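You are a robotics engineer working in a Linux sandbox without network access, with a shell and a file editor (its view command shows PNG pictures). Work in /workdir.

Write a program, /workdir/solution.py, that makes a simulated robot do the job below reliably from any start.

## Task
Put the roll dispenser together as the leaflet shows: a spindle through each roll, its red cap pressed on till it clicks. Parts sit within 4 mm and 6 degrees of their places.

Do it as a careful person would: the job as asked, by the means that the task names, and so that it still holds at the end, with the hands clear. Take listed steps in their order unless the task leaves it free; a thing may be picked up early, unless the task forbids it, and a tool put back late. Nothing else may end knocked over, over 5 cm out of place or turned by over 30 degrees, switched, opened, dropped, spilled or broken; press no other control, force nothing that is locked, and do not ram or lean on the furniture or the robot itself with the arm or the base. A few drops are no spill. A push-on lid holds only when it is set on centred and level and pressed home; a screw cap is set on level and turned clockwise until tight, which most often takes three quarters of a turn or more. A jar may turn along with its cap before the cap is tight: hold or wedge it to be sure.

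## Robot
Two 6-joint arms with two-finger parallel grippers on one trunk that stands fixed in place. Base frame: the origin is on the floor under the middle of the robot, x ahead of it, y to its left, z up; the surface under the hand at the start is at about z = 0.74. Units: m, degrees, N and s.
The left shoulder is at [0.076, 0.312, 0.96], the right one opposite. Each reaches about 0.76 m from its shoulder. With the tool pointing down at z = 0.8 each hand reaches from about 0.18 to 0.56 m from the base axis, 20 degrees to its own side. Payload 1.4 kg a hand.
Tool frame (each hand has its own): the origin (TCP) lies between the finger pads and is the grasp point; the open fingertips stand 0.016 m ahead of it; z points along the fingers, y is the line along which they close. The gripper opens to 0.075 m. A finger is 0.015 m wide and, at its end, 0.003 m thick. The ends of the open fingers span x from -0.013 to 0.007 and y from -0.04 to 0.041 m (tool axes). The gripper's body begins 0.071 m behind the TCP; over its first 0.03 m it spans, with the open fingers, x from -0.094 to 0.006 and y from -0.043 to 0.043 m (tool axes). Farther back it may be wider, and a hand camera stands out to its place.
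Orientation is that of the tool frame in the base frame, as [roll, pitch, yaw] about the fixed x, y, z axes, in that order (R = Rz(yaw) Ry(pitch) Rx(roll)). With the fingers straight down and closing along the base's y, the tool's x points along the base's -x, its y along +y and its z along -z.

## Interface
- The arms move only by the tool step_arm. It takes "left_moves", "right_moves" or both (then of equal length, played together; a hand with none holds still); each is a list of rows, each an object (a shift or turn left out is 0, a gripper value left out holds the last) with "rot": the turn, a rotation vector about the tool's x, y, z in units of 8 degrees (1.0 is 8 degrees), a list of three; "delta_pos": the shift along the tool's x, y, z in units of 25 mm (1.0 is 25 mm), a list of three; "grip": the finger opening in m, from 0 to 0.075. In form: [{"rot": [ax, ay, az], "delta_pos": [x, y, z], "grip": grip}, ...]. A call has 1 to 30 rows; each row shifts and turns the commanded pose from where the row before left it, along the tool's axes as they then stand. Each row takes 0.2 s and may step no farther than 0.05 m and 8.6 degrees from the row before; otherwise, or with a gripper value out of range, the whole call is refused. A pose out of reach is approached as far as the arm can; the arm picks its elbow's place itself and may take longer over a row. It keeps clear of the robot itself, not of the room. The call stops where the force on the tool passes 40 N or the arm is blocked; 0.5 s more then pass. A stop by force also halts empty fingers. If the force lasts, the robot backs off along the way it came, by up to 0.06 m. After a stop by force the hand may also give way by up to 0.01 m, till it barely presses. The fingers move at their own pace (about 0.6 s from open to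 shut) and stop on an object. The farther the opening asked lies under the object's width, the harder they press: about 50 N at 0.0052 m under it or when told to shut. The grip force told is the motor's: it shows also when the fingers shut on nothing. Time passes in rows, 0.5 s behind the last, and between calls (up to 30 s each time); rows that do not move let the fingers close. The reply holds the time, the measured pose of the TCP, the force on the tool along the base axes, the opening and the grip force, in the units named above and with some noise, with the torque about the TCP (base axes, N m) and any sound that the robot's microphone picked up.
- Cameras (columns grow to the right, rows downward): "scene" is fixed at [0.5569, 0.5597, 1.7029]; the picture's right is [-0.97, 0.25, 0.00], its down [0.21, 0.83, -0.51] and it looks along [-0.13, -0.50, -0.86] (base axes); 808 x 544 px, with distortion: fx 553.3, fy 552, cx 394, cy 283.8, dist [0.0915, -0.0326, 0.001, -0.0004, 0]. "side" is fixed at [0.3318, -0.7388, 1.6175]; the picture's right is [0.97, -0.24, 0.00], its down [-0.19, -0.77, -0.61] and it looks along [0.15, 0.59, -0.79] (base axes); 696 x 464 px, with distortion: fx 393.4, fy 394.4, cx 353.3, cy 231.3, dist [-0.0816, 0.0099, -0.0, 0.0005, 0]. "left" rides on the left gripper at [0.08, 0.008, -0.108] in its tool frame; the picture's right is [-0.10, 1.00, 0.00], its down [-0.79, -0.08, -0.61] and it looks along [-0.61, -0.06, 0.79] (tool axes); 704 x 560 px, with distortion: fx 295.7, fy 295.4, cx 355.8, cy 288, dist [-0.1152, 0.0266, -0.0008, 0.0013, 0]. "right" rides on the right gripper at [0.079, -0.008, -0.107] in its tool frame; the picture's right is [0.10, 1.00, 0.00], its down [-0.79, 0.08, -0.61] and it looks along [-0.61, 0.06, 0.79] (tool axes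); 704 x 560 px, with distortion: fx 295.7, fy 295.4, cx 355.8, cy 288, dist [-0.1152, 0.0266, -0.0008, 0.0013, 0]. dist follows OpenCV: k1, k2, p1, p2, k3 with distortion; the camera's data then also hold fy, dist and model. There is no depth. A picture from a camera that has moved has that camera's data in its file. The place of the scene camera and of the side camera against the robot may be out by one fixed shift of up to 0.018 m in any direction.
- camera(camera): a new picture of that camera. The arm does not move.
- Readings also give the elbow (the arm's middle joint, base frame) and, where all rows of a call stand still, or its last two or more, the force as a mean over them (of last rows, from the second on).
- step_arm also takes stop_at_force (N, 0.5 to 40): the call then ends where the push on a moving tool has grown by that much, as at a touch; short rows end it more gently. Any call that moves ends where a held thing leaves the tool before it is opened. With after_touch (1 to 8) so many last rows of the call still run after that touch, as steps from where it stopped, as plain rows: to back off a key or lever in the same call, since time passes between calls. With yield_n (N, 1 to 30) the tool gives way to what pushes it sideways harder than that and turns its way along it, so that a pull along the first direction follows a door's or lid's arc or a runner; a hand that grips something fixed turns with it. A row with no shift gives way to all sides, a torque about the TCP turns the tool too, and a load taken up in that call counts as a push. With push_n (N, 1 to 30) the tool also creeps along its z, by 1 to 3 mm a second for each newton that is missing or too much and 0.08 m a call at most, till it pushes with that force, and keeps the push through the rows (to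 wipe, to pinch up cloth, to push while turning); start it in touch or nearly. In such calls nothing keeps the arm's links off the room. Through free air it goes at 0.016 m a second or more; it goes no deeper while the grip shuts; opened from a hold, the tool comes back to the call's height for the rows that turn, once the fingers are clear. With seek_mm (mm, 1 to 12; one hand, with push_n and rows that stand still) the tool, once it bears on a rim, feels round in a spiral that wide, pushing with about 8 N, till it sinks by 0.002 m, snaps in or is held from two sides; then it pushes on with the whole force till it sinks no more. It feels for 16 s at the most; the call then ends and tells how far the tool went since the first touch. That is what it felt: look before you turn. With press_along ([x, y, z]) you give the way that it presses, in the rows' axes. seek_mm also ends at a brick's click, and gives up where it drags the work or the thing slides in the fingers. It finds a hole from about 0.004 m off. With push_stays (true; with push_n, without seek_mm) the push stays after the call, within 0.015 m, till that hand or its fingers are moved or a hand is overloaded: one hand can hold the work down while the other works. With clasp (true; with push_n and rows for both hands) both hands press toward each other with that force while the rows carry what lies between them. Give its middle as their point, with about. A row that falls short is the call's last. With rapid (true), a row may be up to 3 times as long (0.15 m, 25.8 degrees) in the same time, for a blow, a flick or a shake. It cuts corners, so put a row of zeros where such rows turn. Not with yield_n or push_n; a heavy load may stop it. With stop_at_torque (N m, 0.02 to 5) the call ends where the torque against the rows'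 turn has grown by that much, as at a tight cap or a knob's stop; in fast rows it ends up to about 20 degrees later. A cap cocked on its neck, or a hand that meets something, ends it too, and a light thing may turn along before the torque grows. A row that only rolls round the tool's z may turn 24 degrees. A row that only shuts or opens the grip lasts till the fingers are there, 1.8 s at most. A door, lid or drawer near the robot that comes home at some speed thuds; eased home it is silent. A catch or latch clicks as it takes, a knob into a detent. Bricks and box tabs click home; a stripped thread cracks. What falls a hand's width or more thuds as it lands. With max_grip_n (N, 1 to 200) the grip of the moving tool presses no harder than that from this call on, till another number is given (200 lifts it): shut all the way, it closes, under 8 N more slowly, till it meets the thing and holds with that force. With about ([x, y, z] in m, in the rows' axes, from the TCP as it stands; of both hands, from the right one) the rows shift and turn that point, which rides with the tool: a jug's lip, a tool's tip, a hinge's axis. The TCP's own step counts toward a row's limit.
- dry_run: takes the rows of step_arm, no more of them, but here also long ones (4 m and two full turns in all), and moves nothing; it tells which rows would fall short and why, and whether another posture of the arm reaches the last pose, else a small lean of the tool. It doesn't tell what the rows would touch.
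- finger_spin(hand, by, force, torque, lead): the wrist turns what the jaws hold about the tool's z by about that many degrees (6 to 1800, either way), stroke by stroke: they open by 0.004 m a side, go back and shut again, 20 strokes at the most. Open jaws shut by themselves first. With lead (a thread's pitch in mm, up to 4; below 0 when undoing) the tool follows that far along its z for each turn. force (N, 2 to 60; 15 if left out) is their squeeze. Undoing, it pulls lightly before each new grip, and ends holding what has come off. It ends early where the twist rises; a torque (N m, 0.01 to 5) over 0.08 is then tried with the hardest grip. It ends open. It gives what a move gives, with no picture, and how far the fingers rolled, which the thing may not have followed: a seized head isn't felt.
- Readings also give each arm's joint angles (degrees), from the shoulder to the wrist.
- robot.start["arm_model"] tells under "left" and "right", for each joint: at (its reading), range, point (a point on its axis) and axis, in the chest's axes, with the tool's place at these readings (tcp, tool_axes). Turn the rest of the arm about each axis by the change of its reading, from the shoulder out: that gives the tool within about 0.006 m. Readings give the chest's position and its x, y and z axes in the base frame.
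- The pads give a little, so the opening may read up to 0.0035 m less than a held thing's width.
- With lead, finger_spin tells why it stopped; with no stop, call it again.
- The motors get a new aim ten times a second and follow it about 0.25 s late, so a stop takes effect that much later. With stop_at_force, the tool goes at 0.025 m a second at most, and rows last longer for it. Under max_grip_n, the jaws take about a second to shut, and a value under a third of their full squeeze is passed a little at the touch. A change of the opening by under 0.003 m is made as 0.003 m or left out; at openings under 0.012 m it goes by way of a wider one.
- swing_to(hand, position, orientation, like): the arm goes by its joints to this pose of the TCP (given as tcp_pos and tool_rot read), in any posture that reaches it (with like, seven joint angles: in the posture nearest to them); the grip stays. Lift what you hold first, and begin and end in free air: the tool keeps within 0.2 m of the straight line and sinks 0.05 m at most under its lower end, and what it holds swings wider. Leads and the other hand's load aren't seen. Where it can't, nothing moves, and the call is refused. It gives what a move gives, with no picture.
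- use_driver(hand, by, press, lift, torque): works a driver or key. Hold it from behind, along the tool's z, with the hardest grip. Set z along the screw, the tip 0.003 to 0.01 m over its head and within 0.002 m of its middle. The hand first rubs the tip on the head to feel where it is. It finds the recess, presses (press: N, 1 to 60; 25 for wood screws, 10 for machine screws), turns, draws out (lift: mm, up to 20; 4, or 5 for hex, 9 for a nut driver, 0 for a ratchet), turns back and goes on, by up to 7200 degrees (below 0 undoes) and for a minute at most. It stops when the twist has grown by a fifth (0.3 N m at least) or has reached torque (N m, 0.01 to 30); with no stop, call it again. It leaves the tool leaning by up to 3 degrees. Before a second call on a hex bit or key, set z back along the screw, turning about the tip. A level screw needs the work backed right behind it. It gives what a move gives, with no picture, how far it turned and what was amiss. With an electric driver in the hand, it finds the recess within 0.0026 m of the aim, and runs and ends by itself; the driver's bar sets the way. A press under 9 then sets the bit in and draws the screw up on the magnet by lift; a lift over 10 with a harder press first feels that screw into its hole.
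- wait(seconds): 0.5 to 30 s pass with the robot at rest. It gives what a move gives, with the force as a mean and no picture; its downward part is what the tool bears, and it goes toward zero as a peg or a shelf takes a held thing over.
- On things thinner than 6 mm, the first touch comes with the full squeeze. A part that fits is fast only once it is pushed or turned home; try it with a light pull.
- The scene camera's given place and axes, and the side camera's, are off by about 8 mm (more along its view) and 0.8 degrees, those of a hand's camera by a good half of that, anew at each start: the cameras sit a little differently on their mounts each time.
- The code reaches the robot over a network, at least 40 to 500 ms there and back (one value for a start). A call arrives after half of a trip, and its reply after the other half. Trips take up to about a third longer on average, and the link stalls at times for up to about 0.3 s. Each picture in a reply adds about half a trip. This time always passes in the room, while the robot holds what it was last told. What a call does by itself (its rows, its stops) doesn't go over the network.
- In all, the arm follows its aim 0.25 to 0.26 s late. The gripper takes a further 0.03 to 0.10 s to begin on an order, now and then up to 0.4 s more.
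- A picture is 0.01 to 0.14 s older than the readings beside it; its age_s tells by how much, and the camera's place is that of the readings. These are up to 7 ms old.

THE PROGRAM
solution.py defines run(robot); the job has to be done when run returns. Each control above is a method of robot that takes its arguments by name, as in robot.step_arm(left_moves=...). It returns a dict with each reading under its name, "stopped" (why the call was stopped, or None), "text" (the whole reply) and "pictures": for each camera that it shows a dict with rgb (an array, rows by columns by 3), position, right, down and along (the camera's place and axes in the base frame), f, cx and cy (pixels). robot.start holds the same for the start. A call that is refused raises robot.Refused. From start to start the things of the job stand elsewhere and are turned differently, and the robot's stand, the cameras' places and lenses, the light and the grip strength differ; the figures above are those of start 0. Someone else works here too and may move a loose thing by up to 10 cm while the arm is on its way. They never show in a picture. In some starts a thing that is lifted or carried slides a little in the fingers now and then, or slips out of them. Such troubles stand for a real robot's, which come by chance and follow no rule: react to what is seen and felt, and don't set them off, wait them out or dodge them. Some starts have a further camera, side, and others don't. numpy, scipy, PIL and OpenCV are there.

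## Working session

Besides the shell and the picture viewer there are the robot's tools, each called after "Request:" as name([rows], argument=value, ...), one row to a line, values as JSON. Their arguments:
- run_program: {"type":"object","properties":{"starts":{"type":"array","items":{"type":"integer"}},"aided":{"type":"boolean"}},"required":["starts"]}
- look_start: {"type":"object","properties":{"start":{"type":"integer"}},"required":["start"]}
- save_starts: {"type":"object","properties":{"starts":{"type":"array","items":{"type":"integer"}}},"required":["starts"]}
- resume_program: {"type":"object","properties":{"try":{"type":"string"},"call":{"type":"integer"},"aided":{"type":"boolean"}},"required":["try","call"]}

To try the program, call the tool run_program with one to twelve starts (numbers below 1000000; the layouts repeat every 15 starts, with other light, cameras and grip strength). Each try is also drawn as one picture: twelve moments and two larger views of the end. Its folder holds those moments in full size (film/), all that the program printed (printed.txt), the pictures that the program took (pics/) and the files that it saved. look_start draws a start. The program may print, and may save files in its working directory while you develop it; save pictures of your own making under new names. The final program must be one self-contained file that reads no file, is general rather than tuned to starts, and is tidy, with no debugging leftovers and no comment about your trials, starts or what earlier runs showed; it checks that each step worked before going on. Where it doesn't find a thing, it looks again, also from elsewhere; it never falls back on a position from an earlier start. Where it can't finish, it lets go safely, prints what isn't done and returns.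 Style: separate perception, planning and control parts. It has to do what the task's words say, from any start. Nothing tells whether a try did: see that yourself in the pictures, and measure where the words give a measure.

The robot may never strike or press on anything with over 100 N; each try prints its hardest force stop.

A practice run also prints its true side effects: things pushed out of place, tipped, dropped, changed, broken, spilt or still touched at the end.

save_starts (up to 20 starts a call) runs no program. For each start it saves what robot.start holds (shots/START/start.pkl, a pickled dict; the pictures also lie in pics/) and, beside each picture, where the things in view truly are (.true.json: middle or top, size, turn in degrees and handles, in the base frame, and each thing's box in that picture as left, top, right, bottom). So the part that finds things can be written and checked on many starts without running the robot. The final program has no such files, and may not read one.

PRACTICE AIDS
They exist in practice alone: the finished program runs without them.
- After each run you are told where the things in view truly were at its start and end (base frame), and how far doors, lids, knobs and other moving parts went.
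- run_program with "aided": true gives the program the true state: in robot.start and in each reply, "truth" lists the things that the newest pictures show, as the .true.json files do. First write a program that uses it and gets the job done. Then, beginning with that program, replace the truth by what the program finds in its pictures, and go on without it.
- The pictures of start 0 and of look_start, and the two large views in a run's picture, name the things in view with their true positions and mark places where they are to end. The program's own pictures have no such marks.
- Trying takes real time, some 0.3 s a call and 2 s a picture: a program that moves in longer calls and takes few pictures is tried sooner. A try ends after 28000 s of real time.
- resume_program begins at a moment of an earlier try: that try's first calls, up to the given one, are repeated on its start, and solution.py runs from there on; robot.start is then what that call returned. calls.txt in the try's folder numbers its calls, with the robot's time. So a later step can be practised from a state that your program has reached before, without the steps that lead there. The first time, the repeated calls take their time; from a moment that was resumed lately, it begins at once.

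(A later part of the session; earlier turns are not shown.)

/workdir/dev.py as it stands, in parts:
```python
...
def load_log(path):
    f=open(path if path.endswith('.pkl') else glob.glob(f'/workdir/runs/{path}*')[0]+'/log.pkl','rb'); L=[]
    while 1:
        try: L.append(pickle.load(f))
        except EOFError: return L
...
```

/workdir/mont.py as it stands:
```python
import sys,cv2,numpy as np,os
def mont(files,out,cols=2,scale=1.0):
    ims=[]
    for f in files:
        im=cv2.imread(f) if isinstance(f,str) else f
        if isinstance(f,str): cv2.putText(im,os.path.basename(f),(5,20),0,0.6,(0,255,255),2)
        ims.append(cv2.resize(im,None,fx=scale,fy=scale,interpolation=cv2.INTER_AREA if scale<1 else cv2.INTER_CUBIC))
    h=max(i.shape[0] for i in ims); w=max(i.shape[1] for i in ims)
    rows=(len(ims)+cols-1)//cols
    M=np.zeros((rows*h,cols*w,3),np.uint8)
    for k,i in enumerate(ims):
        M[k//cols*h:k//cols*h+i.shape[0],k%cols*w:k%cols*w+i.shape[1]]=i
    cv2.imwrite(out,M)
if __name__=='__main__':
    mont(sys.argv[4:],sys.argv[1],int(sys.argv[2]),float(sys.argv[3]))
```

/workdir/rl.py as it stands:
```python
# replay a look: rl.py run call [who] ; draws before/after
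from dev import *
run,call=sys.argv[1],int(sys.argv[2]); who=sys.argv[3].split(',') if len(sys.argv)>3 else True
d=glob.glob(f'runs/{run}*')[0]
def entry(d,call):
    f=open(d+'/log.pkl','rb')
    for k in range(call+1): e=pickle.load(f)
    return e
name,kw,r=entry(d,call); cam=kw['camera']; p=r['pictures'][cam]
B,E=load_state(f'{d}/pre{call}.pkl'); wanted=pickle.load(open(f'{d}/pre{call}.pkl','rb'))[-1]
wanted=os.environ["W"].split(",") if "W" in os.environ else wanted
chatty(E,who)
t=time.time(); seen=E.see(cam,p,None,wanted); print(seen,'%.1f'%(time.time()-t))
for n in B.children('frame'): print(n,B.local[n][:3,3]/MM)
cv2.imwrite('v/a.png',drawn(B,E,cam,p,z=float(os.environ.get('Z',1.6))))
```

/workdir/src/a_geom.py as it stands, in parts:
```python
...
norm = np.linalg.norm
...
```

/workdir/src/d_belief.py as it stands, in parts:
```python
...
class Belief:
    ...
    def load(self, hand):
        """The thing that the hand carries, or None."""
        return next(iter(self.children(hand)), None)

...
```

```bash
cd /workdir && cat > t99.py <<'E'
from dev import *
def tr(d,what):
    f=open(d+'/log.pkl','rb'); last=None; k=-1
    while 1:
        try: n,kw,r=pickle.load(f); k+=1
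        except EOFError: break
        for t in r.get('truth') or []:
            if t['name']==what and n in('camera','start'):
                c=(t['centre'],t['yaw'])
                if last is None or norm(np.subtract(c[0],last[0][0]))>.0025: print(d,k,c,'last seen at',last and last[1])
                last=(c,k)
for d in sys.argv[2:]: tr(d,sys.argv[1])
E
python3 t99.py "spindle rest" runs/039_start165;  awk '/^====|TROUBLE/{if(n>=215&&n<=262)print; next} {n=$1} n>=215 && n<=262' runs/039_start165/trace.txt | cut -c1-220; python3 rl.py 039_start173 269 "spindle 3" | cut -c1-200
```

```text
runs/039_start165 0 ([0.473, -0.298, 0.752], -87.0) last seen at None
runs/039_start165 247 ([0.472, -0.253, 0.752], -85.0) last seen at 229
  215 t320 settle_load>settle>line R n1 at[ 512 -335  817] F[-2  1  0] w26.6 lead[0 0 1 0 1 0] push0 on frame [124.6  76.3  78.2] [368.6  76.8  72.6]  
  216 t321 enter>slide>line R n4 at[ 511 -335  782] F[0 0 1] w26.6 lead[0 0 1 0 1 0] push0 on frame [124.6  74.9  44.8] [368.5  75.   37. ]  
  217 t323 enter>slide>line R n4 at[ 510 -323  779] F[ 3 -6 -1] w27.0 lead[ 0 -1  1  0  2 -1] push0 on frame [112.4  71.7  35.9] [356.3  75.   34.2]  
  218 t324 thread>draw_out>line R n5 at[ 513 -337  814] F[ 5 -1 -2] w27.0 lead[ 0 -1  1  0  0  0] push0 on frame [126.8  77.6  75.4] [370.7  77.2  69.7]  
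  219 t326 watch_tip>go>travel L n7 at[422  72 931] F[ 2 -2  0] w74.7 lead[0 0 1 0 0 0] push0   
  220 t327 go>settle>line R n1 at[ 512 -336  819] F[-3  1  0] w27.0 lead[ 0 -1  1  0  0  0] push0 on frame [126.   76.   79.4] [369.9  76.1  74.2]  
  221 t328 go>settle>line R n1 at[ 512 -335  818] F[ 0 -1  0] w27.0 lead[0 0 1 0 1 0] push0 on frame [124.4  75.8  79. ] [368.3  76.7  73.8]  
  222 t329 go>settle>line R n1 at[ 511 -335  816] F[-4  1  0] w27.0 lead[0 0 1 0 1 0] push0 on frame [124.2  75.1  78.3] [368.1  75.1  71.4]  
223 LOOK left by line_up 0.8s frame:-6,4,0/1 rest:-3,3,1/0 green:-6,4,0/1 white:-6,4,0/1 brown:-6,4,0/1 bar:-1,2,0/1 s1:-6,4,1/1 s2:-6,4,1/1 s3:-4,6,-1/12
  224 t330 go>settle>line R n1 at[ 511 -337  814] F[-3  1 -1] w27.0 lead[ 0 -1  1 -1  0  0] push0 on frame [124.5  75.1  81.4] [368.3  74.7  71.7]  
  225 t331 go>settle>line R n1 at[ 512 -338  816] F[-2  0 -1] w27.0 lead[0 0 1 0 0 0] push0 on frame [125.3  76.4  78.9] [369.2  76.   73.1]  
226 LOOK left by line_up 0.5s frame:-6,4,0/1 rest:-3,3,0/0 green:-6,4,0/1 white:-6,4,0/1 brown:-6,4,0/1 bar:-1,2,0/1 s1:-6,4,1/1 s2:-6,4,1/1 s3:-3,9,4/5
  227 t333 settle_load>settle>line R n1 at[ 513 -340  815] F[ 5 -2 -2] w27.0 lead[0 0 1 0 0 0] push0 on frame [125.7  76.2  79.2] [369.6  76.4  73.4]  
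  228 t334 watch_tip>go>travel L n5 at[363  15 947] F[ 1 -3  1] w74.7 lead[0 0 1 0 0 1] push0   
229 LOOK left by line_up 0.7s frame:-6,4,0/1 rest:-3,3,1/0 green:-6,4,-1/1 white:-6,4,0/1 brown:-6,3,0/1 bar:-1,2,0/1 s1:-6,4,1/1 s2:-6,4,1/1 s3:-2,5,1/1
  230 t336 settle_load>settle>line R n1 at[ 513 -339  816] F[ 1 -1  0] w27.0 lead[0 0 1 0 1 0] push0 on frame [127.1  75.6  76.7] [371.1  76.6  73.4]  
  231 t337 settle_load>settle>line R n1 at[ 512 -337  815] F[-4  1  0] w27.0 lead[0 0 1 0 1 0] push0 on frame [125.   76.3  80.4] [368.9  75.8  72.8]  
  232 t338 enter>slide>line R n4 at[ 512 -336  780] F[-1  0  1] w27.0 lead[ 0  0  1 -1  0  0] push0 on frame [124.4  76.2  45.8] [368.3  76.1  38.1]  
  233 t339 settle_load>settle>line R n1 at[ 511 -336  778] F[ 3  0 -1] w27.0 lead[0 0 1 0 0 0] push0 on frame [124.2  74.7  42.3] [368.1  75.1  35.9]  
  234 t340 settle_load>settle>line R n1 at[ 513 -337  779] F[ 1  0 -1] w27.0 lead[0 0 1 0 0 0] push0 on frame [124.9  76.8  43.4] [368.8  76.6  37.1]  
  235 t341 enter>slide>line R n4 at[ 509 -319  778] F[ 2  0 -2] w27.0 lead[0 0 0 0 1 0] push0 on frame [106.5  76.7  41.7] [350.5  75.   35.7]  
  236 t342 enter>slide>line R n2 at[ 510 -315  781] F[ 3 -1 -1] w27.0 lead[0 0 0 0 0 0] push0 on frame [103.5  76.5  37.6] [347.5  76.5  38.5]  
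  237 t343 enter>slide>line R n2 at[ 510 -306  782] F[-3  0  0] w27.0 lead[0 0 1 0 0 0] push0 on frame [94.1 76.  36.4] [338.1  76.8  39.4]  
  238 t344 enter>slide>line R n3 at[ 507 -292  780] F[ 4 -1 -1] w27.0 lead[ 0 -1  1 -1  0  0] push0 on frame [79.6 76.3 33.6] [323.6  76.1  36.6]  
  239 t346 <genexpr>>slide>line R n4 at[ 503 -250  779] F[ 4 -1 -1] w27.0 lead[ 0 -1  1 -1  0  0] push0 on frame [38.1 77.1 33.3] [282.1  76.1  36.4]  
  240 t347 <genexpr>>slide>line R n6 at[ 498 -193  780] F[3 0 0] w27.0 lead[ 0 -1  1 -1  1  0] push0 on frame [-19.2  75.4  35.1] [224.8  76.6  37.1]  
  241 t350 <genexpr>>slide>line R n7 at[ 490 -122  781] F[-2 -1 -1] w27.0 lead[ 0  0  1 -1  1  0] push0 on frame [-90.6  76.   39.7] [153.4  75.9  38.4]  
  242 t351 push_home>slide>line R n5 at[ 488 -102  779] F[-3 -2  0] w27.0 lead[ 0  0  1 -1  1  0] push0 on frame [-110.7   75.4   41.3] [133.3  76.1  36.7]  
  243 t352 push_home>slide>line R n2 at[486 -91 780] F[-2 -2  0] w27.0 lead[0 0 1 0 1 0] push0 on frame [-122.    75.5   42.1] [122.   75.5  37.4]  
  244 t353 push_home>slide>line R n3 at[485 -82 779] F[-3 -4  0] w27.0 lead[ 1 -1  1 -1  1 -1] push0 on frame [-131.3   75.1   36.5] [112.7  75.4  36.2]  
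  245 t354 leave>let_go>grip R n1 at[483 -80 779] F[2 1 0] w41.8 lead[ 0  0  1 -1  1  0] push0   
  246 t356 let_go>back_off>line R n5 at[487 -95 841] F[-1 -1 -1] w41.8 lead[ 0 -1  1  0  0  0] push0   
247 LOOK right by confirm 0.8s frame:-6,4,0/1 green:-6,5,0/1 white:-6,5,0/1 brown:-6,4,0/1 s1:-6,4,1/1 s2:-6,4,1/1 s3:-6,4,0/1
==== fit_cap() after call 247 t356
  248 t363 approach>go>travel L n29 at[442 378 821] F[-4 -2  0] w43.7 lead[0 0 1 0 0 1] push0   
249 LOOK left by confirm 0.2s c1:-8,6,0/1 c2:-8,6,0/1 c3:-9,5,0/0
  250 t365 close_in>descend>line L n3 at[433 363 786] F[2 1 0] w43.7 lead[0 0 1 0 0 0] push0   
  251 t366 close_in>descend>line L n3 at[430 356 760] F[0 0 1] w43.7 lead[ 0  0  1 -1  0  0] push0   
  252 t367 take>close_in>grip L n1 at[430 355 760] F[0 1 0] w26.6 lead[ 0  0  1 -1  0  0] push0   
  253 t368 fetch>lift>line L n5 at[429 355 817] F[ 2  0 -1] w26.6 lead[0 0 1 0 0 0] push0   
  254 t370 approach>go>travel R n5 at[ 371 -128  840] F[2 1 0] w44.8 lead[ 0  0  1 -1  0  0] push0   
255 LOOK right by confirm 0.6s frame:-5,3,0/1 green:-6,5,-1/1 white:-6,4,0/1 brown:-6,4,0/1 s1:-5,3,1/1 s2:-6,4,1/1 s3:-6,4,0/1
  256 t372 close_in>descend>line R n3 at[ 369 -116  811] F[ 0 -1  0] w44.8 lead[ 0  0  1 -1  0  0] push0   
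  257 t373 descend>settle>line R n1 at[ 368 -113  807] F[1 0 1] w44.8 lead[0 0 0 0 0 0] push0   
  258 t374 close_in>descend>line R n3 at[367 -98 783] F[ 0 -1  0] w44.8 lead[0 0 0 0 0 0] push0   
  259 t375 descend>settle>line R n1 at[368 -99 780] F[-1 -1  0] w44.8 lead[0 0 0 0 0 0] push0   
  260 t376 hold_knob>close_in>grip R n1 at[ 368 -100  780] F[-1  0  2] w26.6 lead[0 0 0 0 0 0] push0   
  261 t378 press_cap>go>travel L n7 at[335 189 811] F[ 2  1 -1] w26.6 lead[0 0 0 0 0 1] push0 on frame [-154.3  -46.6   63.3] [57.3 -0.1 -0.3]  
  262 t379 fit_cap>press_cap>line L n3 at[340 186 784] F[-2  1  1] w26.6 lead[0 0 0 0 0 0] push0 on frame [-151.6  -42.1   36.7] [57.3  0.  -0.2]  
    spindle 3 right sd3.0 49 m0.31 c0.96 e-12 sh0.54 surp 9.1 [486.18 287.06 777.73] -95
    spindle 3 right sd10.8 53 m0.64 c0.98 e13 sh0.58 surp 56.5 [486.83 265.28 779.87] -97
{'frame', 'spindle 1', 'spindle 2', 'leaflet', 'white roll', 'spindle 3', 'green roll', 'brown roll'} 1.0
green roll [-2.61 77.19 35.38]
white roll [-1.2  16.26 34.81]
brown roll [ -1.02 -44.58  35.17]
spindle 1 [  4.52 -43.42  35.95]
spindle 2 [ 4.96 15.75 35.35]
spindle 3 [23.86 80.79 38.14]
```

View /workdir/v/a.png

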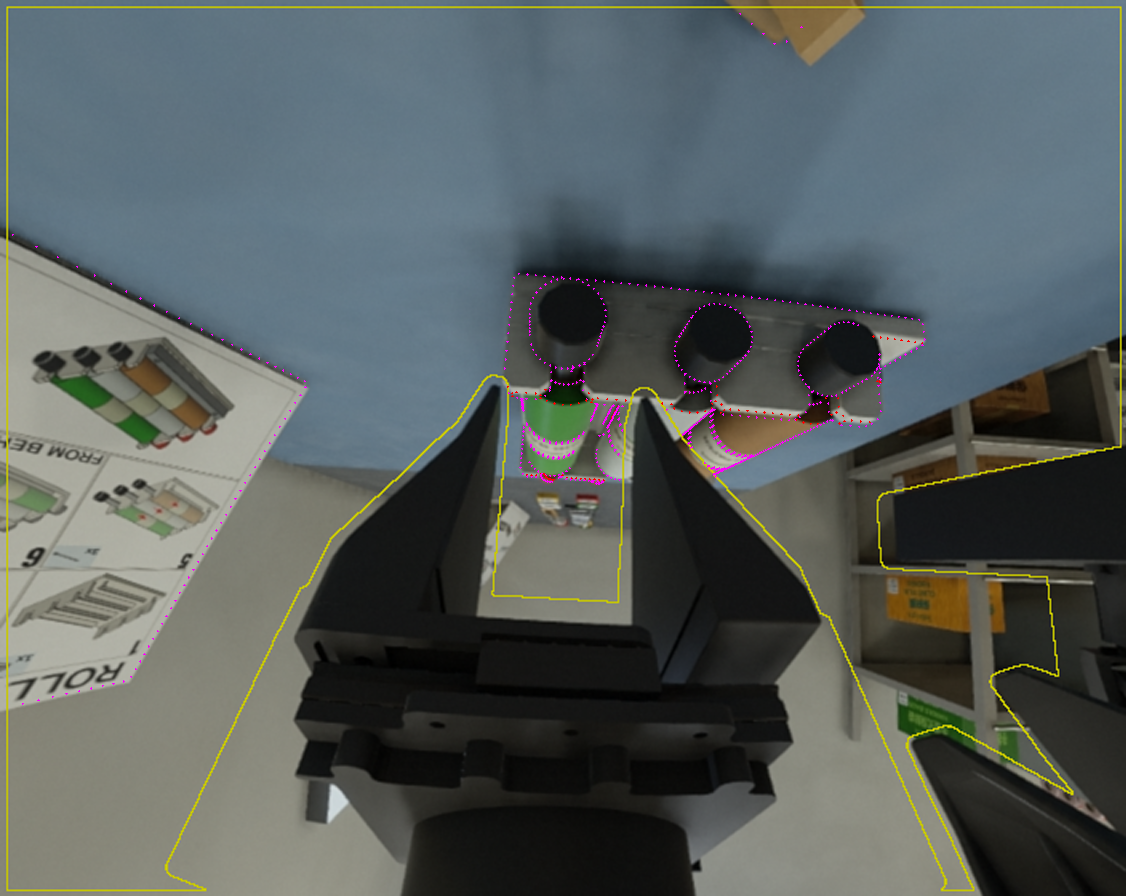

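```bash
cd /workdir && wc -l src/*.py && cat src/f_eyes.py
```

```text
   135 src/a_geom.py
    81 src/b_kin.py
   287 src/c_shape.py
   233 src/d_belief.py
   210 src/e_view.py
   519 src/f_eyes.py
   259 src/g_plan.py
   347 src/h_work.py
   205 src/i_arms.py
   304 src/j_hands.py
   500 src/k_job.py
     2 src/l_run.py
   105 src/x_dev.py
    11 src/y_drop.py
    15 src/y_pull.py
    19 src/z_exp134.py
    18 src/z_exp155.py
  3250 total
# ======================================================================================
# Perception: finding and following the things
# ======================================================================================
# Things that look like no other, and so can show where a camera stands.
LANDMARKS = ('frame', *ROLLS, 'bar')
# Parts of these larger things can be taken for the thing, so they have to be found first.
MISTAKABLE = {'white roll': ['frame'], 'bar': ['frame', 'rest'], **dict.fromkeys(SPINDLES, ['frame', 'rest', 'bar'])}
SEARCH_YAWS = {'leaflet': range(-140, -39, 2), **dict.fromkeys(('rest', *SPINDLES), range(0, 360, 4)),
               **dict.fromkeys(('frame', 'bar', *ROLLS), range(0, 180, 4)), **dict.fromkeys(CAPS, range(0, 180, 10))}
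ENDS, ON_SIDE = ((-0.1, 0, 0), (0.1, 0, 0)), spun(EX * np.pi / 2)
# What a picture shows: the things seen, those that should have been, which of those on the table
# lie where they were expected and which don't, and the belief that follows from it.
Findings = namedtuple('Findings', 'seen amiss unmoved moved outcome')


def is_grazed(camera, points):
    """Whether a camera sees the table at these points too flatly to tell what lies there."""
    return norm(points[..., :2] - camera[:2, 3], axis=-1) > 4 * (camera[2, 3] - TABLE)


class Sweep:
    """Searches the whole table, as one picture shows it, for a shape's colours."""
    STEP = 0.004
    XS, YS = np.arange(0.0, 1.1, STEP), np.arange(-1.1, 1.1, STEP)
    GRID = np.stack(np.meshgrid(XS, YS, [0.0], indexing='ij'), -1).reshape(-1, 3)

    def __init__(self, view, camera):
        self.view, self.to_camera, self.pixels = view, inverse(camera), {}
        blue = (self.layer(TABLE, BLUE) > 0).reshape(len(self.XS), -1).astype(np.uint8)
        top = self.GRID[cv2.morphologyEx(blue, cv2.MORPH_OPEN, np.ones((7, 7), np.uint8)).ravel() > 0, :2]
        self.low, self.high = (top.min(0), top.max(0)) if len(top) else (np.zeros(2), np.ones(2))
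        low, high = np.maximum(self.low - 0.1, (0.12, -0.95)), np.minimum(self.high + 0.1, (0.9, 0.95))
        inside = ((self.GRID[:, :2] > low) & (self.GRID[:, :2] < high)).all(1)
        self.spots = np.flatnonzero(inside & ~is_grazed(camera, self.GRID))

    def layer(self, height, colour):
        """A plan of the colour at this height: 0.5 where it shows, -0.5 where not, 0 where hidden."""
        height = TABLE + round((height - TABLE) / 0.006) * 0.006
        if height not in self.pixels:
            self.pixels[height] = self.view.index(self.view.project(apply(self.to_camera, self.GRID + EZ * height)))
        return ((self.view.colours[colour] - 0.5) * self.view.open)[self.pixels[height]]

    def offsets(self, points, yaw):
        cells = np.round(points @ turn(EZ * yaw).T / self.STEP).astype(int)
        return cells[:, 0] * len(self.YS) + cells[:, 1]

    @staticmethod
    def mean(layer, spots, offsets):
        return layer.take(spots + offsets[:, None], mode='clip').mean(0)

    def candidates(self, shape, lie, yaws, count):
        patches = [(apply(lie, points), colour) for points, colour in shape.patches]
        layers = [self.layer(points[:, 2].mean(), colour) for points, colour in patches]
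        corners = apply(lie, np.vstack(shape.corners))
        low, high, main = corners.min(0) - 0.007, corners.max(0) + 0.007, patches[0][1]
        shares = lattice(*[np.linspace(0, 1, 7)] * 2, [0])
        ring = low + shares[(shares[:, :2] % 1 == 0).any(1)] * (high - low)
        around = np.minimum(self.layer(TABLE, main), self.layer(min(high[2] - 0.007, TABLE + 0.05), main))
        size = (high - low)[:2]
        stride = 2 if size.min() > 0.05 else 1
        spots = self.spots[(self.spots % len(self.YS) % stride == 0) & (self.spots // len(self.YS) % stride == 0)]
        found = []
        for yaw in yaws:
            offsets = [self.offsets(points, yaw) for points, _ in patches]
            left = spots
            for pair in offsets[0][[[1, -2], [2, -1]]]:
                left = left[self.mean(layers[0], left, pair) > 0.1]
            inside = np.mean([self.mean(layer, left, o) for layer, o in zip(layers, offsets)], 0)
            score = 2 * inside if patches[-1][1] == BLUE else inside - self.mean(around, left, self.offsets(ring, yaw))
            found += [(score[k], left[k], yaw) for k in np.argsort(-score)[:30] if score[k] > 0.3]
        chosen, apart = [], np.clip(0.4 * size.min(), 0.025, 0.05)
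        for _, spot, yaw in sorted(found, reverse=True):
            if len(chosen) < count and all(norm(self.GRID[spot] - p) > apart for p, _ in chosen):
                chosen.append((self.GRID[spot], yaw))
        return [flat_pose(*p, yaw) @ lie for p, yaw in chosen]


class Hunt:
    """Searches round a point for a long thing that may lie on others, by the edges that no known thing explains."""
    SHIFTS = lattice(*[np.arange(-0.16, 0.161, 0.005)] * 2, [0])

    def __init__(self, fitter, camera):
        self.fitter, self.to_camera, view = fitter, inverse(camera), fitter.view
        known = np.zeros_like(view.open)
        for shape, T in fitter.others:
            others = [other for other in fitter.others if other[1] is not T]
            known[view.index(view.project(apply(T, Fitter(view, shape, others).visible(T).point)))] = 1
        self.strange = view.open * (1 - cv2.dilate(known, np.ones((5, 5), np.uint8)))
        slopes = [cv2.Sobel(view.contrast, cv2.CV_32F, 1 - k, k) / 8 for k in (0, 1)]
        angles = np.arange(12) * np.pi / 12
        across = np.array([norm(slopes[0] * np.cos(angle) + slopes[1] * np.sin(angle), axis=2) for angle in angles])
        clear = np.maximum(across - np.roll(across, 6, 0), 0) * self.strange
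        widened = [cv2.dilate(layer / (layer + 2), np.ones((3, 3))) for layer in clear]
        self.edges = np.array([cv2.GaussianBlur(layer, (0, 0), 1.5) for layer in widened])

    def candidates(self, lies, count=8):
        view, shifts, found = self.fitter.view, self.SHIFTS[:, None] @ self.to_camera[:3, :3].T, []
        for lie in lies:
            T = self.to_camera @ lie
            edges = self.fitter.shape.outline(inverse(T)[:3, 3])
            edges = subset(edges, edges.outward.any(1))
            edges = subset(edges, self.fitter.random.permutation(len(edges.point))[:40])
            normals = self.fitter.laid(edges, T)[1]
            pixels = view.project(apply(T, edges.point) + shifts)
            bins = np.round(np.arctan2(normals[:, 1], normals[:, 0]) * 12 / np.pi).astype(int) % 12
            inside, outside = (view.suits(pixels + way * normals, edges.colour) * view.shows(pixels) for way in (-3, 3))
            scores = (self.edges[(bins, *view.index(pixels))] + 0.3 * inside - 0.2 * outside).mean(1)
            for points, colour in self.fitter.shape.patches:
                pixels = view.project(apply(T, points) + shifts)
                scores += 0.2 * (view.suits(pixels, colour) * view.shows(pixels)).mean(1)
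            found += [(scores[k], shifted(lie, self.SHIFTS[k])) for k in np.argsort(-scores)[:5]]
        chosen = []
        for _, T in sorted(found, key=lambda entry: -entry[0]):
            apart = [norm(apply(T, ENDS) - apply(other, ENDS), axis=1).max() for other in chosen]
            if len(chosen) < count and min(apart, default=1) > 0.03:
                chosen.append(T)
        return chosen

    def is_new(self, T):
        """Whether enough edges of the thing at this pose, in the camera's frame, are not those of known things."""
        pixels = self.fitter.view.project(apply(T, self.fitter.visible(T).point))
        return self.strange[self.fitter.view.index(pixels)].mean() > 0.3


class Eyes:
    """Brings each new picture into the belief."""

    def __init__(self, belief):
        self.belief = belief
        self.given_mount, self.table_tone, self.calibrated = {}, {}, set()
        self.absences = dict.fromkeys(THINGS, 0)

    def see(self, name, picture, tool=None, wanted=(), choosy=False):
        """Follows the known things, searches for the others, and returns those that it saw.

        Where things aren't at their places, it returns None if it is choosy, and otherwise tries whether a
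        wrong place of the camera explains that. A thing that is wanted or should show, and still isn't seen,
        is searched for, too.
        """
        belief, camera = self.belief, f'camera {name}'
        self.place_camera(name, picture, tool)
        view = View(picture, self.table_tone.get(name))
        self.table_tone[name] = view.table_tone
        if name in HANDS and name not in self.calibrated and not belief.load(name):
            self.calibrate(name, view)
        self.cover_robot(view, camera)
        before = belief.snapshot()
        findings = self.follow_all(view, camera, wanted)
        if len(findings.moved) >= 2 or self.is_astray(findings) or name in HANDS and findings.amiss:
            belief.restore(before)
            if choosy:
                return None
            self.realign(name, view)
            rival = self.follow_all(view, camera, wanted)
            steady, more = len(rival.unmoved) - len(findings.unmoved), len(rival.seen) - len(findings.seen)
            if self.is_astray(findings) or steady >= 2 or steady >= 0 and more >= 2:
                findings = rival
        if self.is_astray(findings):
            belief.restore(before)
            return set()
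        belief.restore(findings.outcome)
        seen, amiss = findings[:2]
        loads = {*ROLLS, 'bar'}.intersection(belief.children(name)) - seen
        for thing in loads | amiss.intersection(SPINDLES, belief.children('frame')):
            if self.follow_slid(thing, view, camera):
                seen.add(thing)
        self.note_absences(view, camera, seen)
        if belief.known() and min(self.doubt(thing, camera) for thing in belief.known()) > 0.015:
            return seen
        sweep = Sweep(view, belief.pose(camera))
        for thing in THINGS:
            sought = thing not in belief.parent or thing in amiss and belief.parent[thing] in (None, 'rest')
            anyhow = name in HANDS and thing in belief.fallen and thing not in CAPS
            if sought and (self.hunt if anyhow else self.search)(thing, sweep, camera):
                seen.add(thing)
        if name == 'scene':
            belief.table_top = sweep.low, sweep.high
        belief.forget_doubles()
        seen.intersection_update(belief.known())
        for cap in seen.intersection(CAPS, belief.children(None)):
            self.tell_ends(cap, view, camera)
        return seen

    def place_camera(self, name, picture, tool):
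        belief, camera = self.belief, f'camera {name}'
        axes = np.c_[picture['right'], picture['down'], picture['along']]
        given = pose(picture['position'], Rotation.from_matrix(axes).as_matrix())
        if name not in HANDS:
            if not belief.knows(camera):
                belief.put(camera, None, given, spread(10, 0.8))
        elif name in self.given_mount:
            belief.set_reading(name, given @ inverse(self.given_mount[name]))
        else:
            self.given_mount[name] = inverse(tool) @ given
            belief.put(camera, name, self.given_mount[name], spread(4.5, 0.4))

    def calibrate(self, hand, view):
        belief, camera = self.belief, f'camera {hand}'
        sighting = Fitter(view, FingerEdges(belief.opening[hand])).fit(*belief.expected(hand, camera), spread(0.3, 0.3))
        if sighting and sighting.matched > 0.7:
            belief.learn(hand, camera, sighting)
            self.calibrated.add(hand)

    def cover_robot(self, view, camera):
        belief = self.belief
        to_camera = inverse(belief.pose(camera))
        for corners in mount_shape().corners:
            view.cover(apply(to_camera, lattice(*np.linspace(corners.min(0), corners.max(0), 8).T)))
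        for hand in HANDS:
            own = camera == f'camera {hand}'
            for corners in belief.gripper(hand).corners[:-1 if own else None]:
                points = np.vstack([corners, (corners[:, None] + corners).reshape(-1, 3) / 2])
                view.cover(apply(to_camera @ belief.pose(hand), points))
            if not own:
                centres = belief.balls(hand, belief.joints(hand))
                balls = apply(to_camera, centres[:, None] + ARM_RADIUS * unit(lattice(*[(-1, 0, 1)] * 3)))
                for pair in zip(balls, balls[1:]):
                    view.cover(np.vstack(pair))

    def fitter(self, thing, view, camera, shape=None):
        """Given a shape for the thing with all that it bears, that hides nothing of it."""
        belief = self.belief
        to_camera = inverse(belief.pose(camera))
        others = [name for name in belief.known() if name != thing and not (shape and belief.parent[name] == thing)]
        others = [(belief.shapes[name], to_camera @ belief.pose(name)) for name in others]
        return Fitter(view, shape or belief.shapes[thing], others)

    def whole_shape(self, thing):
        """The frame moves with the parts on it; the rest is searched for once, while the spindles lie on it."""
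        belief = self.belief
        parts = [(belief.shapes[name], belief.local[name]) for name in belief.children(thing)]
        return rest_shape(True) if thing == 'rest' else Assembly(belief.shapes[thing], parts)

    def doubt(self, thing, camera):
        return np.sqrt(np.trace(self.belief.expected(thing, camera)[1][:3, :3]))

    def follow_all(self, view, camera, wanted):
        belief, seen = self.belief, {}
        things = [thing for thing in belief.known() if self.is_in_view(thing, view, camera)]
        due = [thing for thing in things
               if thing != 'rest' and (thing in wanted or self.should_show(thing, view, camera))]

        def rank(thing):
            if thing not in LANDMARKS:
                return 1 + (thing in ('leaflet', 'rest'))
            sighting = self.sight(thing, view, camera, False)
            return -sighting.matched ** 2 * sighting.share * (1.5 if thing == 'frame' else 1) if sighting else 0
        things.sort(key=rank)
        for may_have_moved, thing in itertools.product((False, True), things):
            if thing not in seen and belief.knows(thing):
                unmistakable = seen or thing in LANDMARKS or self.doubt(thing, camera) < 0.012
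                if unmistakable and self.follow(thing, view, camera, may_have_moved):
                    seen[thing] = may_have_moved
        loose = {thing for thing in (*seen, *due) if belief.parent[thing] is None and thing != 'leaflet'}
        moved = {thing for thing in loose if seen.get(thing, True)}
< truncated lines 275-279 >
... f'camera {name}'
        if name in HANDS:
            belief.loosen(f'joints {name}', np.eye(6) * (1.2 * DEG) ** 2)
        else:
            belief.loosen(camera, spread(6, 0.6))
        first, *others = [thing for thing in belief.known()
                          if thing not in ('leaflet', 'rest') and belief.parent[thing] not in HANDS]
        parts = [(belief.shapes[thing], belief.relative(thing, first)[0]) for thing in others]
        scene = Assembly(belief.shapes[first], parts)
        sighting = Fitter(view, scene).fit(*belief.expected(first, camera), spread(2, 0.4))
        if sighting and sighting.matched > 0.55:
            belief.learn(first, camera, sighting)

    @staticmethod
    def is_astray(findings):
        """Where most things fail to show, the camera's place is wrong rather than theirs."""
        return len(findings.amiss & {*ROLLS, *CAPS}) > max(1, len(findings.seen & {'frame', *ROLLS, *CAPS}))

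    def is_in_view(self, thing, view, camera):
        belief = self.belief
        if belief.parent[thing] in HANDS:
            return thing not in SPINDLES or camera != f'camera {belief.parent[thing]}'
        points = np.vstack([points for points, _ in belief.shapes[thing].patches])
        return view.shows(view.project(apply(belief.relative(thing, camera)[0], points))).any()

    def sight(self, thing, view, camera, may_have_moved):
        """A believable sighting of a known thing near its place, or None."""
        belief = self.belief
        expected, cov = belief.expected(thing, camera)
        axes = twist_turn((inverse(belief.pose(camera)) @ belief.pose(belief.parent[thing]))[:3, :3])
        shape = self.whole_shape(thing) if may_have_moved and thing == 'frame' else None
        fitter = self.fitter(thing, view, camera, shape)
        sighting = fitter.fit(expected, cov + axes @ belief.play(thing, may_have_moved) @ axes.T, self.floor(thing))
        strict = may_have_moved or belief.parent[thing] not in HANDS and self.doubt(thing, camera) > 0.01
        return sighting if self.believable(sighting, strict) else None

    def follow(self, thing, view, camera, may_have_moved):
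        """Returns whether it saw the thing; a poor match at the old place yields to a good one nearby."""
        belief = self.belief
        sighting = self.sight(thing, view, camera, may_have_moved)
        if sighting is None:
            return False
        if not may_have_moved and belief.parent[thing] is None and thing in LANDMARKS and sighting.matched < 0.72:
            rival = self.sight(thing, view, camera, True)
            if rival and rival.matched > sighting.matched + 0.1 and norm((rival.pose - sighting.pose)[:3, 3]) > 0.004:
                return False
        play = belief.play(thing, may_have_moved)
        belief.loosen(thing, play)
        if belief.surprise(thing, camera, sighting) > 22:
            belief.loosen(thing, -play)
            return False
        before = belief.snapshot()
        belief.learn(thing, camera, sighting)
        if belief.is_in_a_wall(thing):
            belief.restore(before)
            belief.loosen('frame', belief.play('frame', True))
            belief.learn(thing, camera, sighting)
        return True

    def follow_slid(self, thing, view, camera):
        """The same for a long thing that has slid far: it has to fit clearly better there."""
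        belief, before = self.belief, self.belief.snapshot()
        fitter = self.fitter(thing, view, camera)
        unslid, close_up = fitter.fit(*belief.expected(thing, camera)), thing in SPINDLES and belief.parent[camera]
        least = max(0.6 if close_up else 0.72, unslid.matched + 0.15 if unslid else 0)
        for T, cov in self.slid_places(thing):
            belief.put(thing, belief.parent[thing], T, cov)
            sighting = fitter.fit(*belief.expected(thing, camera))
            if self.believable(sighting, not close_up) and sighting.matched > least:
                belief.learn(thing, camera, sighting)
                return True
        belief.restore(before)
        return False

    def slid_places(self, thing):
        """Poses, with their covariances, of a spindle along its cradle or of a load in the fingers."""
        local = self.belief.local[thing]
        if thing in SPINDLES:
            return [(shifted(local, EX * (x - local[0, 3])), spread((10, 1, 1), 0.5)) for x in np.arange(7) * 0.02]
        down = -self.belief.pose(self.belief.parent[thing])[2, :3] * (1, 0, 1)
        sunk = [shifted(local, down * depth * MM) for depth in (6, 11, 16)]
        slid = [spun(EY * pitch * DEG) @ shifted(local, local[:3, 0] * shift)
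                for pitch, shift in itertools.product((0, -14, 14), (-0.06, 0.06, -0.03, 0.03))]
        return ([(T, grip_play(T, (3, 0.5, 3), (1, 3, 1))) for T in sunk]
                + [(T, grip_play(T, (12, 0.5, 6), (1, 6, 1))) for T in slid])

    @staticmethod
    def believable(sighting, strict):
        if sighting is None or sighting.ends < 0.46:
            return False
        if sighting.coloured < (0.35 if sighting.matched > (0.8 if strict else 0.72) else 0.55):
            return False
        if strict:
            return sighting.matched > 0.64 and sighting.count >= 30 and sighting.share > 0.4
        return sighting.matched > 0.5 and sighting.count >= 20

    @staticmethod
    def floor(thing):
        """The least error of a sighting; the leaflet's sheet is only roughly known."""
        return spread(6, 1.5) if thing == 'leaflet' else spread(0.25, 0.1)

    def should_show(self, thing, view, camera):
        points = apply(self.belief.relative(thing, camera)[0], self.belief.shapes[thing].patches[0][0])
        return self.fitter(thing, view, camera).in_plain_view(points).mean() > 0.7

    def note_absences(self, view, camera, seen):
        """Forgets a thing whose place shows empty; a part on the frame only after several such pictures."""
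        belief = self.belief
        for thing in belief.known():
            parent = belief.parent.get(thing)
            if thing in seen:
                self.absences[thing] = 0
            elif belief.knows(thing) and thing != 'rest' and (parent in (None, 'rest') or parent in seen):
                self.absences[thing] += self.is_gone(thing, view, camera)
                if self.absences[thing] > (2 if parent == 'frame' else 0):
                    self.absences[thing] = 0
                    belief.forget(thing)

    def is_gone(self, thing, view, camera):
        """Whether a thing's place lies in plain view and shows neither its colour nor its edges."""
        belief = self.belief
        fitter, (expected, cov) = self.fitter(thing, view, camera), belief.expected(thing, camera)
        deviation = np.sqrt(np.diag(cov)[:3])
        points, colour = fitter.shape.patches[0]
        points = apply(expected, points)
        plain = fitter.in_plain_view(points)
        if norm(deviation) > 0.02 or plain.mean() < 0.5 or is_grazed(belief.pose(camera), belief.pose(thing)[:3, 3]):
            return False
        shifts = lattice((-2, -1, 0, 1, 2), (-2, -1, 0, 1, 2), [0]) * deviation
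        if view.suits(view.project(points[plain] + shifts[:, None]), colour).mean(1).max() > 0.45:
            return False
        sighting = fitter.fit(expected, cov)
        return sighting is not None and sighting.matched < 0.7

    def places(self, thing, sweep):
        """Groups of poses at which a thing may lie, the likeliest first."""
        belief = self.belief
        if not all(map(belief.knows, MISTAKABLE.get(thing, ()))):
            return
        lies = [stance(thing)]
        if thing in SPINDLES:
            yield from ([T] for T in belief.pose('rest') @ REST_SLOTS if not self.is_taken(thing, T, False))
            lies.append(pose(EZ * TABLE) @ REST_SLOTS[1])
        quarters = 4 if thing in ('frame', *CAPS) else 1
        for k, lie in enumerate(lies):
            places = sweep.candidates(self.whole_shape(thing), lie, np.array(SEARCH_YAWS[thing]) * DEG, 18)
            for place in [place for place in places if not self.is_taken(thing, place, k == 0)][:6]:
                group = [nudged(place, np.r_[0, 0, 0, EZ * quarter * np.pi / 2]) for quarter in range(quarters)]
                if thing in CAPS and thing in belief.fallen:
                    group.append(pose((*place[:2, 3], TABLE + CAP_HALF), UPRIGHT))
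                yield group

    def search(self, thing, sweep, camera):
        belief, before = self.belief, self.belief.snapshot()
        for group in self.places(thing, sweep):
            found = [self.try_place(thing, T, sweep.view, camera) for T in group]
            if any(found):
                sighting, T = max(filter(None, found), key=lambda entry: entry[0].evidence)
                belief.forget(thing)
                belief.put(thing, None, T, lying(60, 30))
                belief.learn(thing, camera, sighting)
                for spindle, slot in zip(SPINDLES, REST_SLOTS) if thing == 'rest' else ():
                    belief.put(spindle, 'rest', slot, spread((2, 0.7, 0.7), 0.3))
                return True
        belief.restore(before)
        return False

    def try_place(self, thing, T, view, camera):
        """A good sighting near a pose on the table, and that pose bettered; or None."""
        belief = self.belief
        for _ in range(2):
            belief.put(thing, None, T, lying(8, 20 if thing in CAPS else 5))
            fitter = self.fitter(thing, view, camera, self.whole_shape(thing))
            sighting = fitter.fit(*self.around(thing, camera), self.floor(thing))
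            if sighting is None or sighting.matched < 0.35:
                return None
            seen = belief.pose(camera) @ sighting.pose
            T = nudged(T, twist_between(T, seen) * (1, 1, 0, 0, 0, 1))
            good = sighting.matched > (0.64 if thing in ('frame', 'rest') else 0.7)
            if self.believable(sighting, True) and good and sighting.matched * sighting.share > 0.42:
                whole = thing not in ('rest', *SPINDLES) or fitter.shows_patch(sighting.pose, 1)
                on_table = T[2, 3] < stance(thing)[2, 3] + 0.005
                return (sighting, T) if whole and not self.is_taken(thing, seen, on_table) else None
        return None

    def hunt(self, thing, sweep, camera):
        """The same for a long thing that has fallen, and may lie anyhow."""
        belief, before = self.belief, self.belief.snapshot()
        belief.forget(thing)
        hunt, middle = Hunt(self.fitter(thing, sweep.view, camera), belief.pose(camera)), belief.lost_at[thing]
        for cradle in range(3) if thing in ROLLS and belief.knows('frame') else ():
            if not belief.seated(set(ROLLS) - {thing}, cradle):
                belief.put(thing, 'frame', on_axis(cradle), spread((4, 1, 1), 0.5))
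                sighting = self.sight(thing, sweep.view, camera, False)
                if self.believable(sighting, True) and sighting.matched > 0.75:
                    belief.learn(thing, camera, sighting)
                    del belief.fallen[thing]
                    return True
        yaws = np.arange(0, 360 if thing in SPINDLES else 180, 5) * DEG
        lies = flat_pose(*middle[:2], stance(thing)[2, 3] + 0.02, yaws)
        places = hunt.candidates(lies) + sweep.candidates(belief.shapes[thing], stance(thing), yaws, 3)
        places += [T @ ON_SIDE for T in places if thing == 'bar']
        found = [self.try_fallen(thing, T, hunt, camera) for T in places]
        if not any(found):
            belief.restore(before)
            return False
        sighting, T = max(filter(None, found), key=lambda entry: entry[0].evidence)
        belief.put(thing, None, T, 4 * tumbled(T))
        belief.learn(thing, camera, sighting)
        return True

    def try_fallen(self, thing, T, hunt, camera):
        """Betters a fit in wider and narrower tries, while it stays promising."""
        belief, best = self.belief, None
        for least, width in ((0.3, 1), (0.45, 0.4), (0.55, 1), (0.6, 0.4), (0.7, 0.7), (0.7, 0.2)):
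            belief.put(thing, None, T, width ** 2 * tumbled(T))
            sighting = hunt.fitter.fit(*self.around(thing, camera))
            if sighting and (best is None or sighting.evidence > best.evidence):
                best, T = sighting, belief.pose(camera) @ sighting.pose
            if best is None or not least < best.matched < 0.9:
                break
        if not self.believable(best, True) or best.matched < (0.77 if thing in SPINDLES else 0.7):
            return None
        whole = best.matched * best.share > 0.55 and (thing not in SPINDLES or hunt.fitter.shows_patch(best.pose, 1))
        low = -0.02 < T[2, 3] - stance(thing)[2, 3] < 0.09
        return (best, T) if whole and low and hunt.is_new(best.pose) else None

    def around(self, thing, camera):
        """The pose to fit a candidate from: its place in the picture is known, its tilt and distance less so."""
        expected, cov = self.belief.expected(thing, camera)
        ray = unit(expected[:3, 3])
        across = np.c_[np.eye(3) - np.outer(ray, ray), np.zeros((3, 3))]
        cov = cov - cov @ across.T @ np.linalg.solve(across @ cov @ across.T + np.eye(3) * 0.008 ** 2, across @ cov)
        return expected, cov

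    def is_taken(self, thing, T, on_table=True):
        """Whether another thing fills that place or, for a thing that is to lie on the table, the room under it."""
        belief = self.belief
        points = apply(T, belief.shapes[thing].patches[0][0])
        levels = [points, points * (1, 1, 0) + EZ * (TABLE + 0.004)] if on_table else [points]
        others = [name for name in belief.known()
                  if thing not in (name, belief.parent[name]) and (on_table or name != 'rest')]
        return any((belief.shapes[name].distance(apply(inverse(belief.pose(name)), level)) < 0.006).mean() > 0.4
                   for name in others for level in levels)

    def tell_ends(self, cap, view, camera):
        """The bore is darker than the rim round it; the closed end is even."""
        belief = self.belief
        T = belief.relative(cap, camera)[0]
        slant = -unit(T[:3, 3]) @ T[:3, 0]
        bore_size = abs(slant) * 0.012 * view.focus[0] / T[2, 3]
        ring = np.array([turn(EX * angle) @ EY for angle in np.arange(12) * np.pi / 6])
        middle, rim = (apply(T, EX * np.sign(slant) * CAP_HALF + ring * radius) for radius in (0.002, 0.01))
        if bore_size > 3.5 and self.fitter(cap, view, camera).in_plain_view(middle).all():
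            ratio = np.median(view.redness(view.project(middle))) / np.median(view.redness(view.project(rim)))
            vote = (ramp(ratio, 0.85, 0.72) - 0.7 * ramp(ratio, 0.86, 0.94)) * ramp(bore_size, 3, 8)
            belief.mouth_votes[cap] += vote * np.sign(slant)
            if belief.mouth_votes[cap] < 0:
                belief.mouth_votes[cap] *= -1
                belief.local[cap] = belief.local[cap] @ HALF_TURN
```

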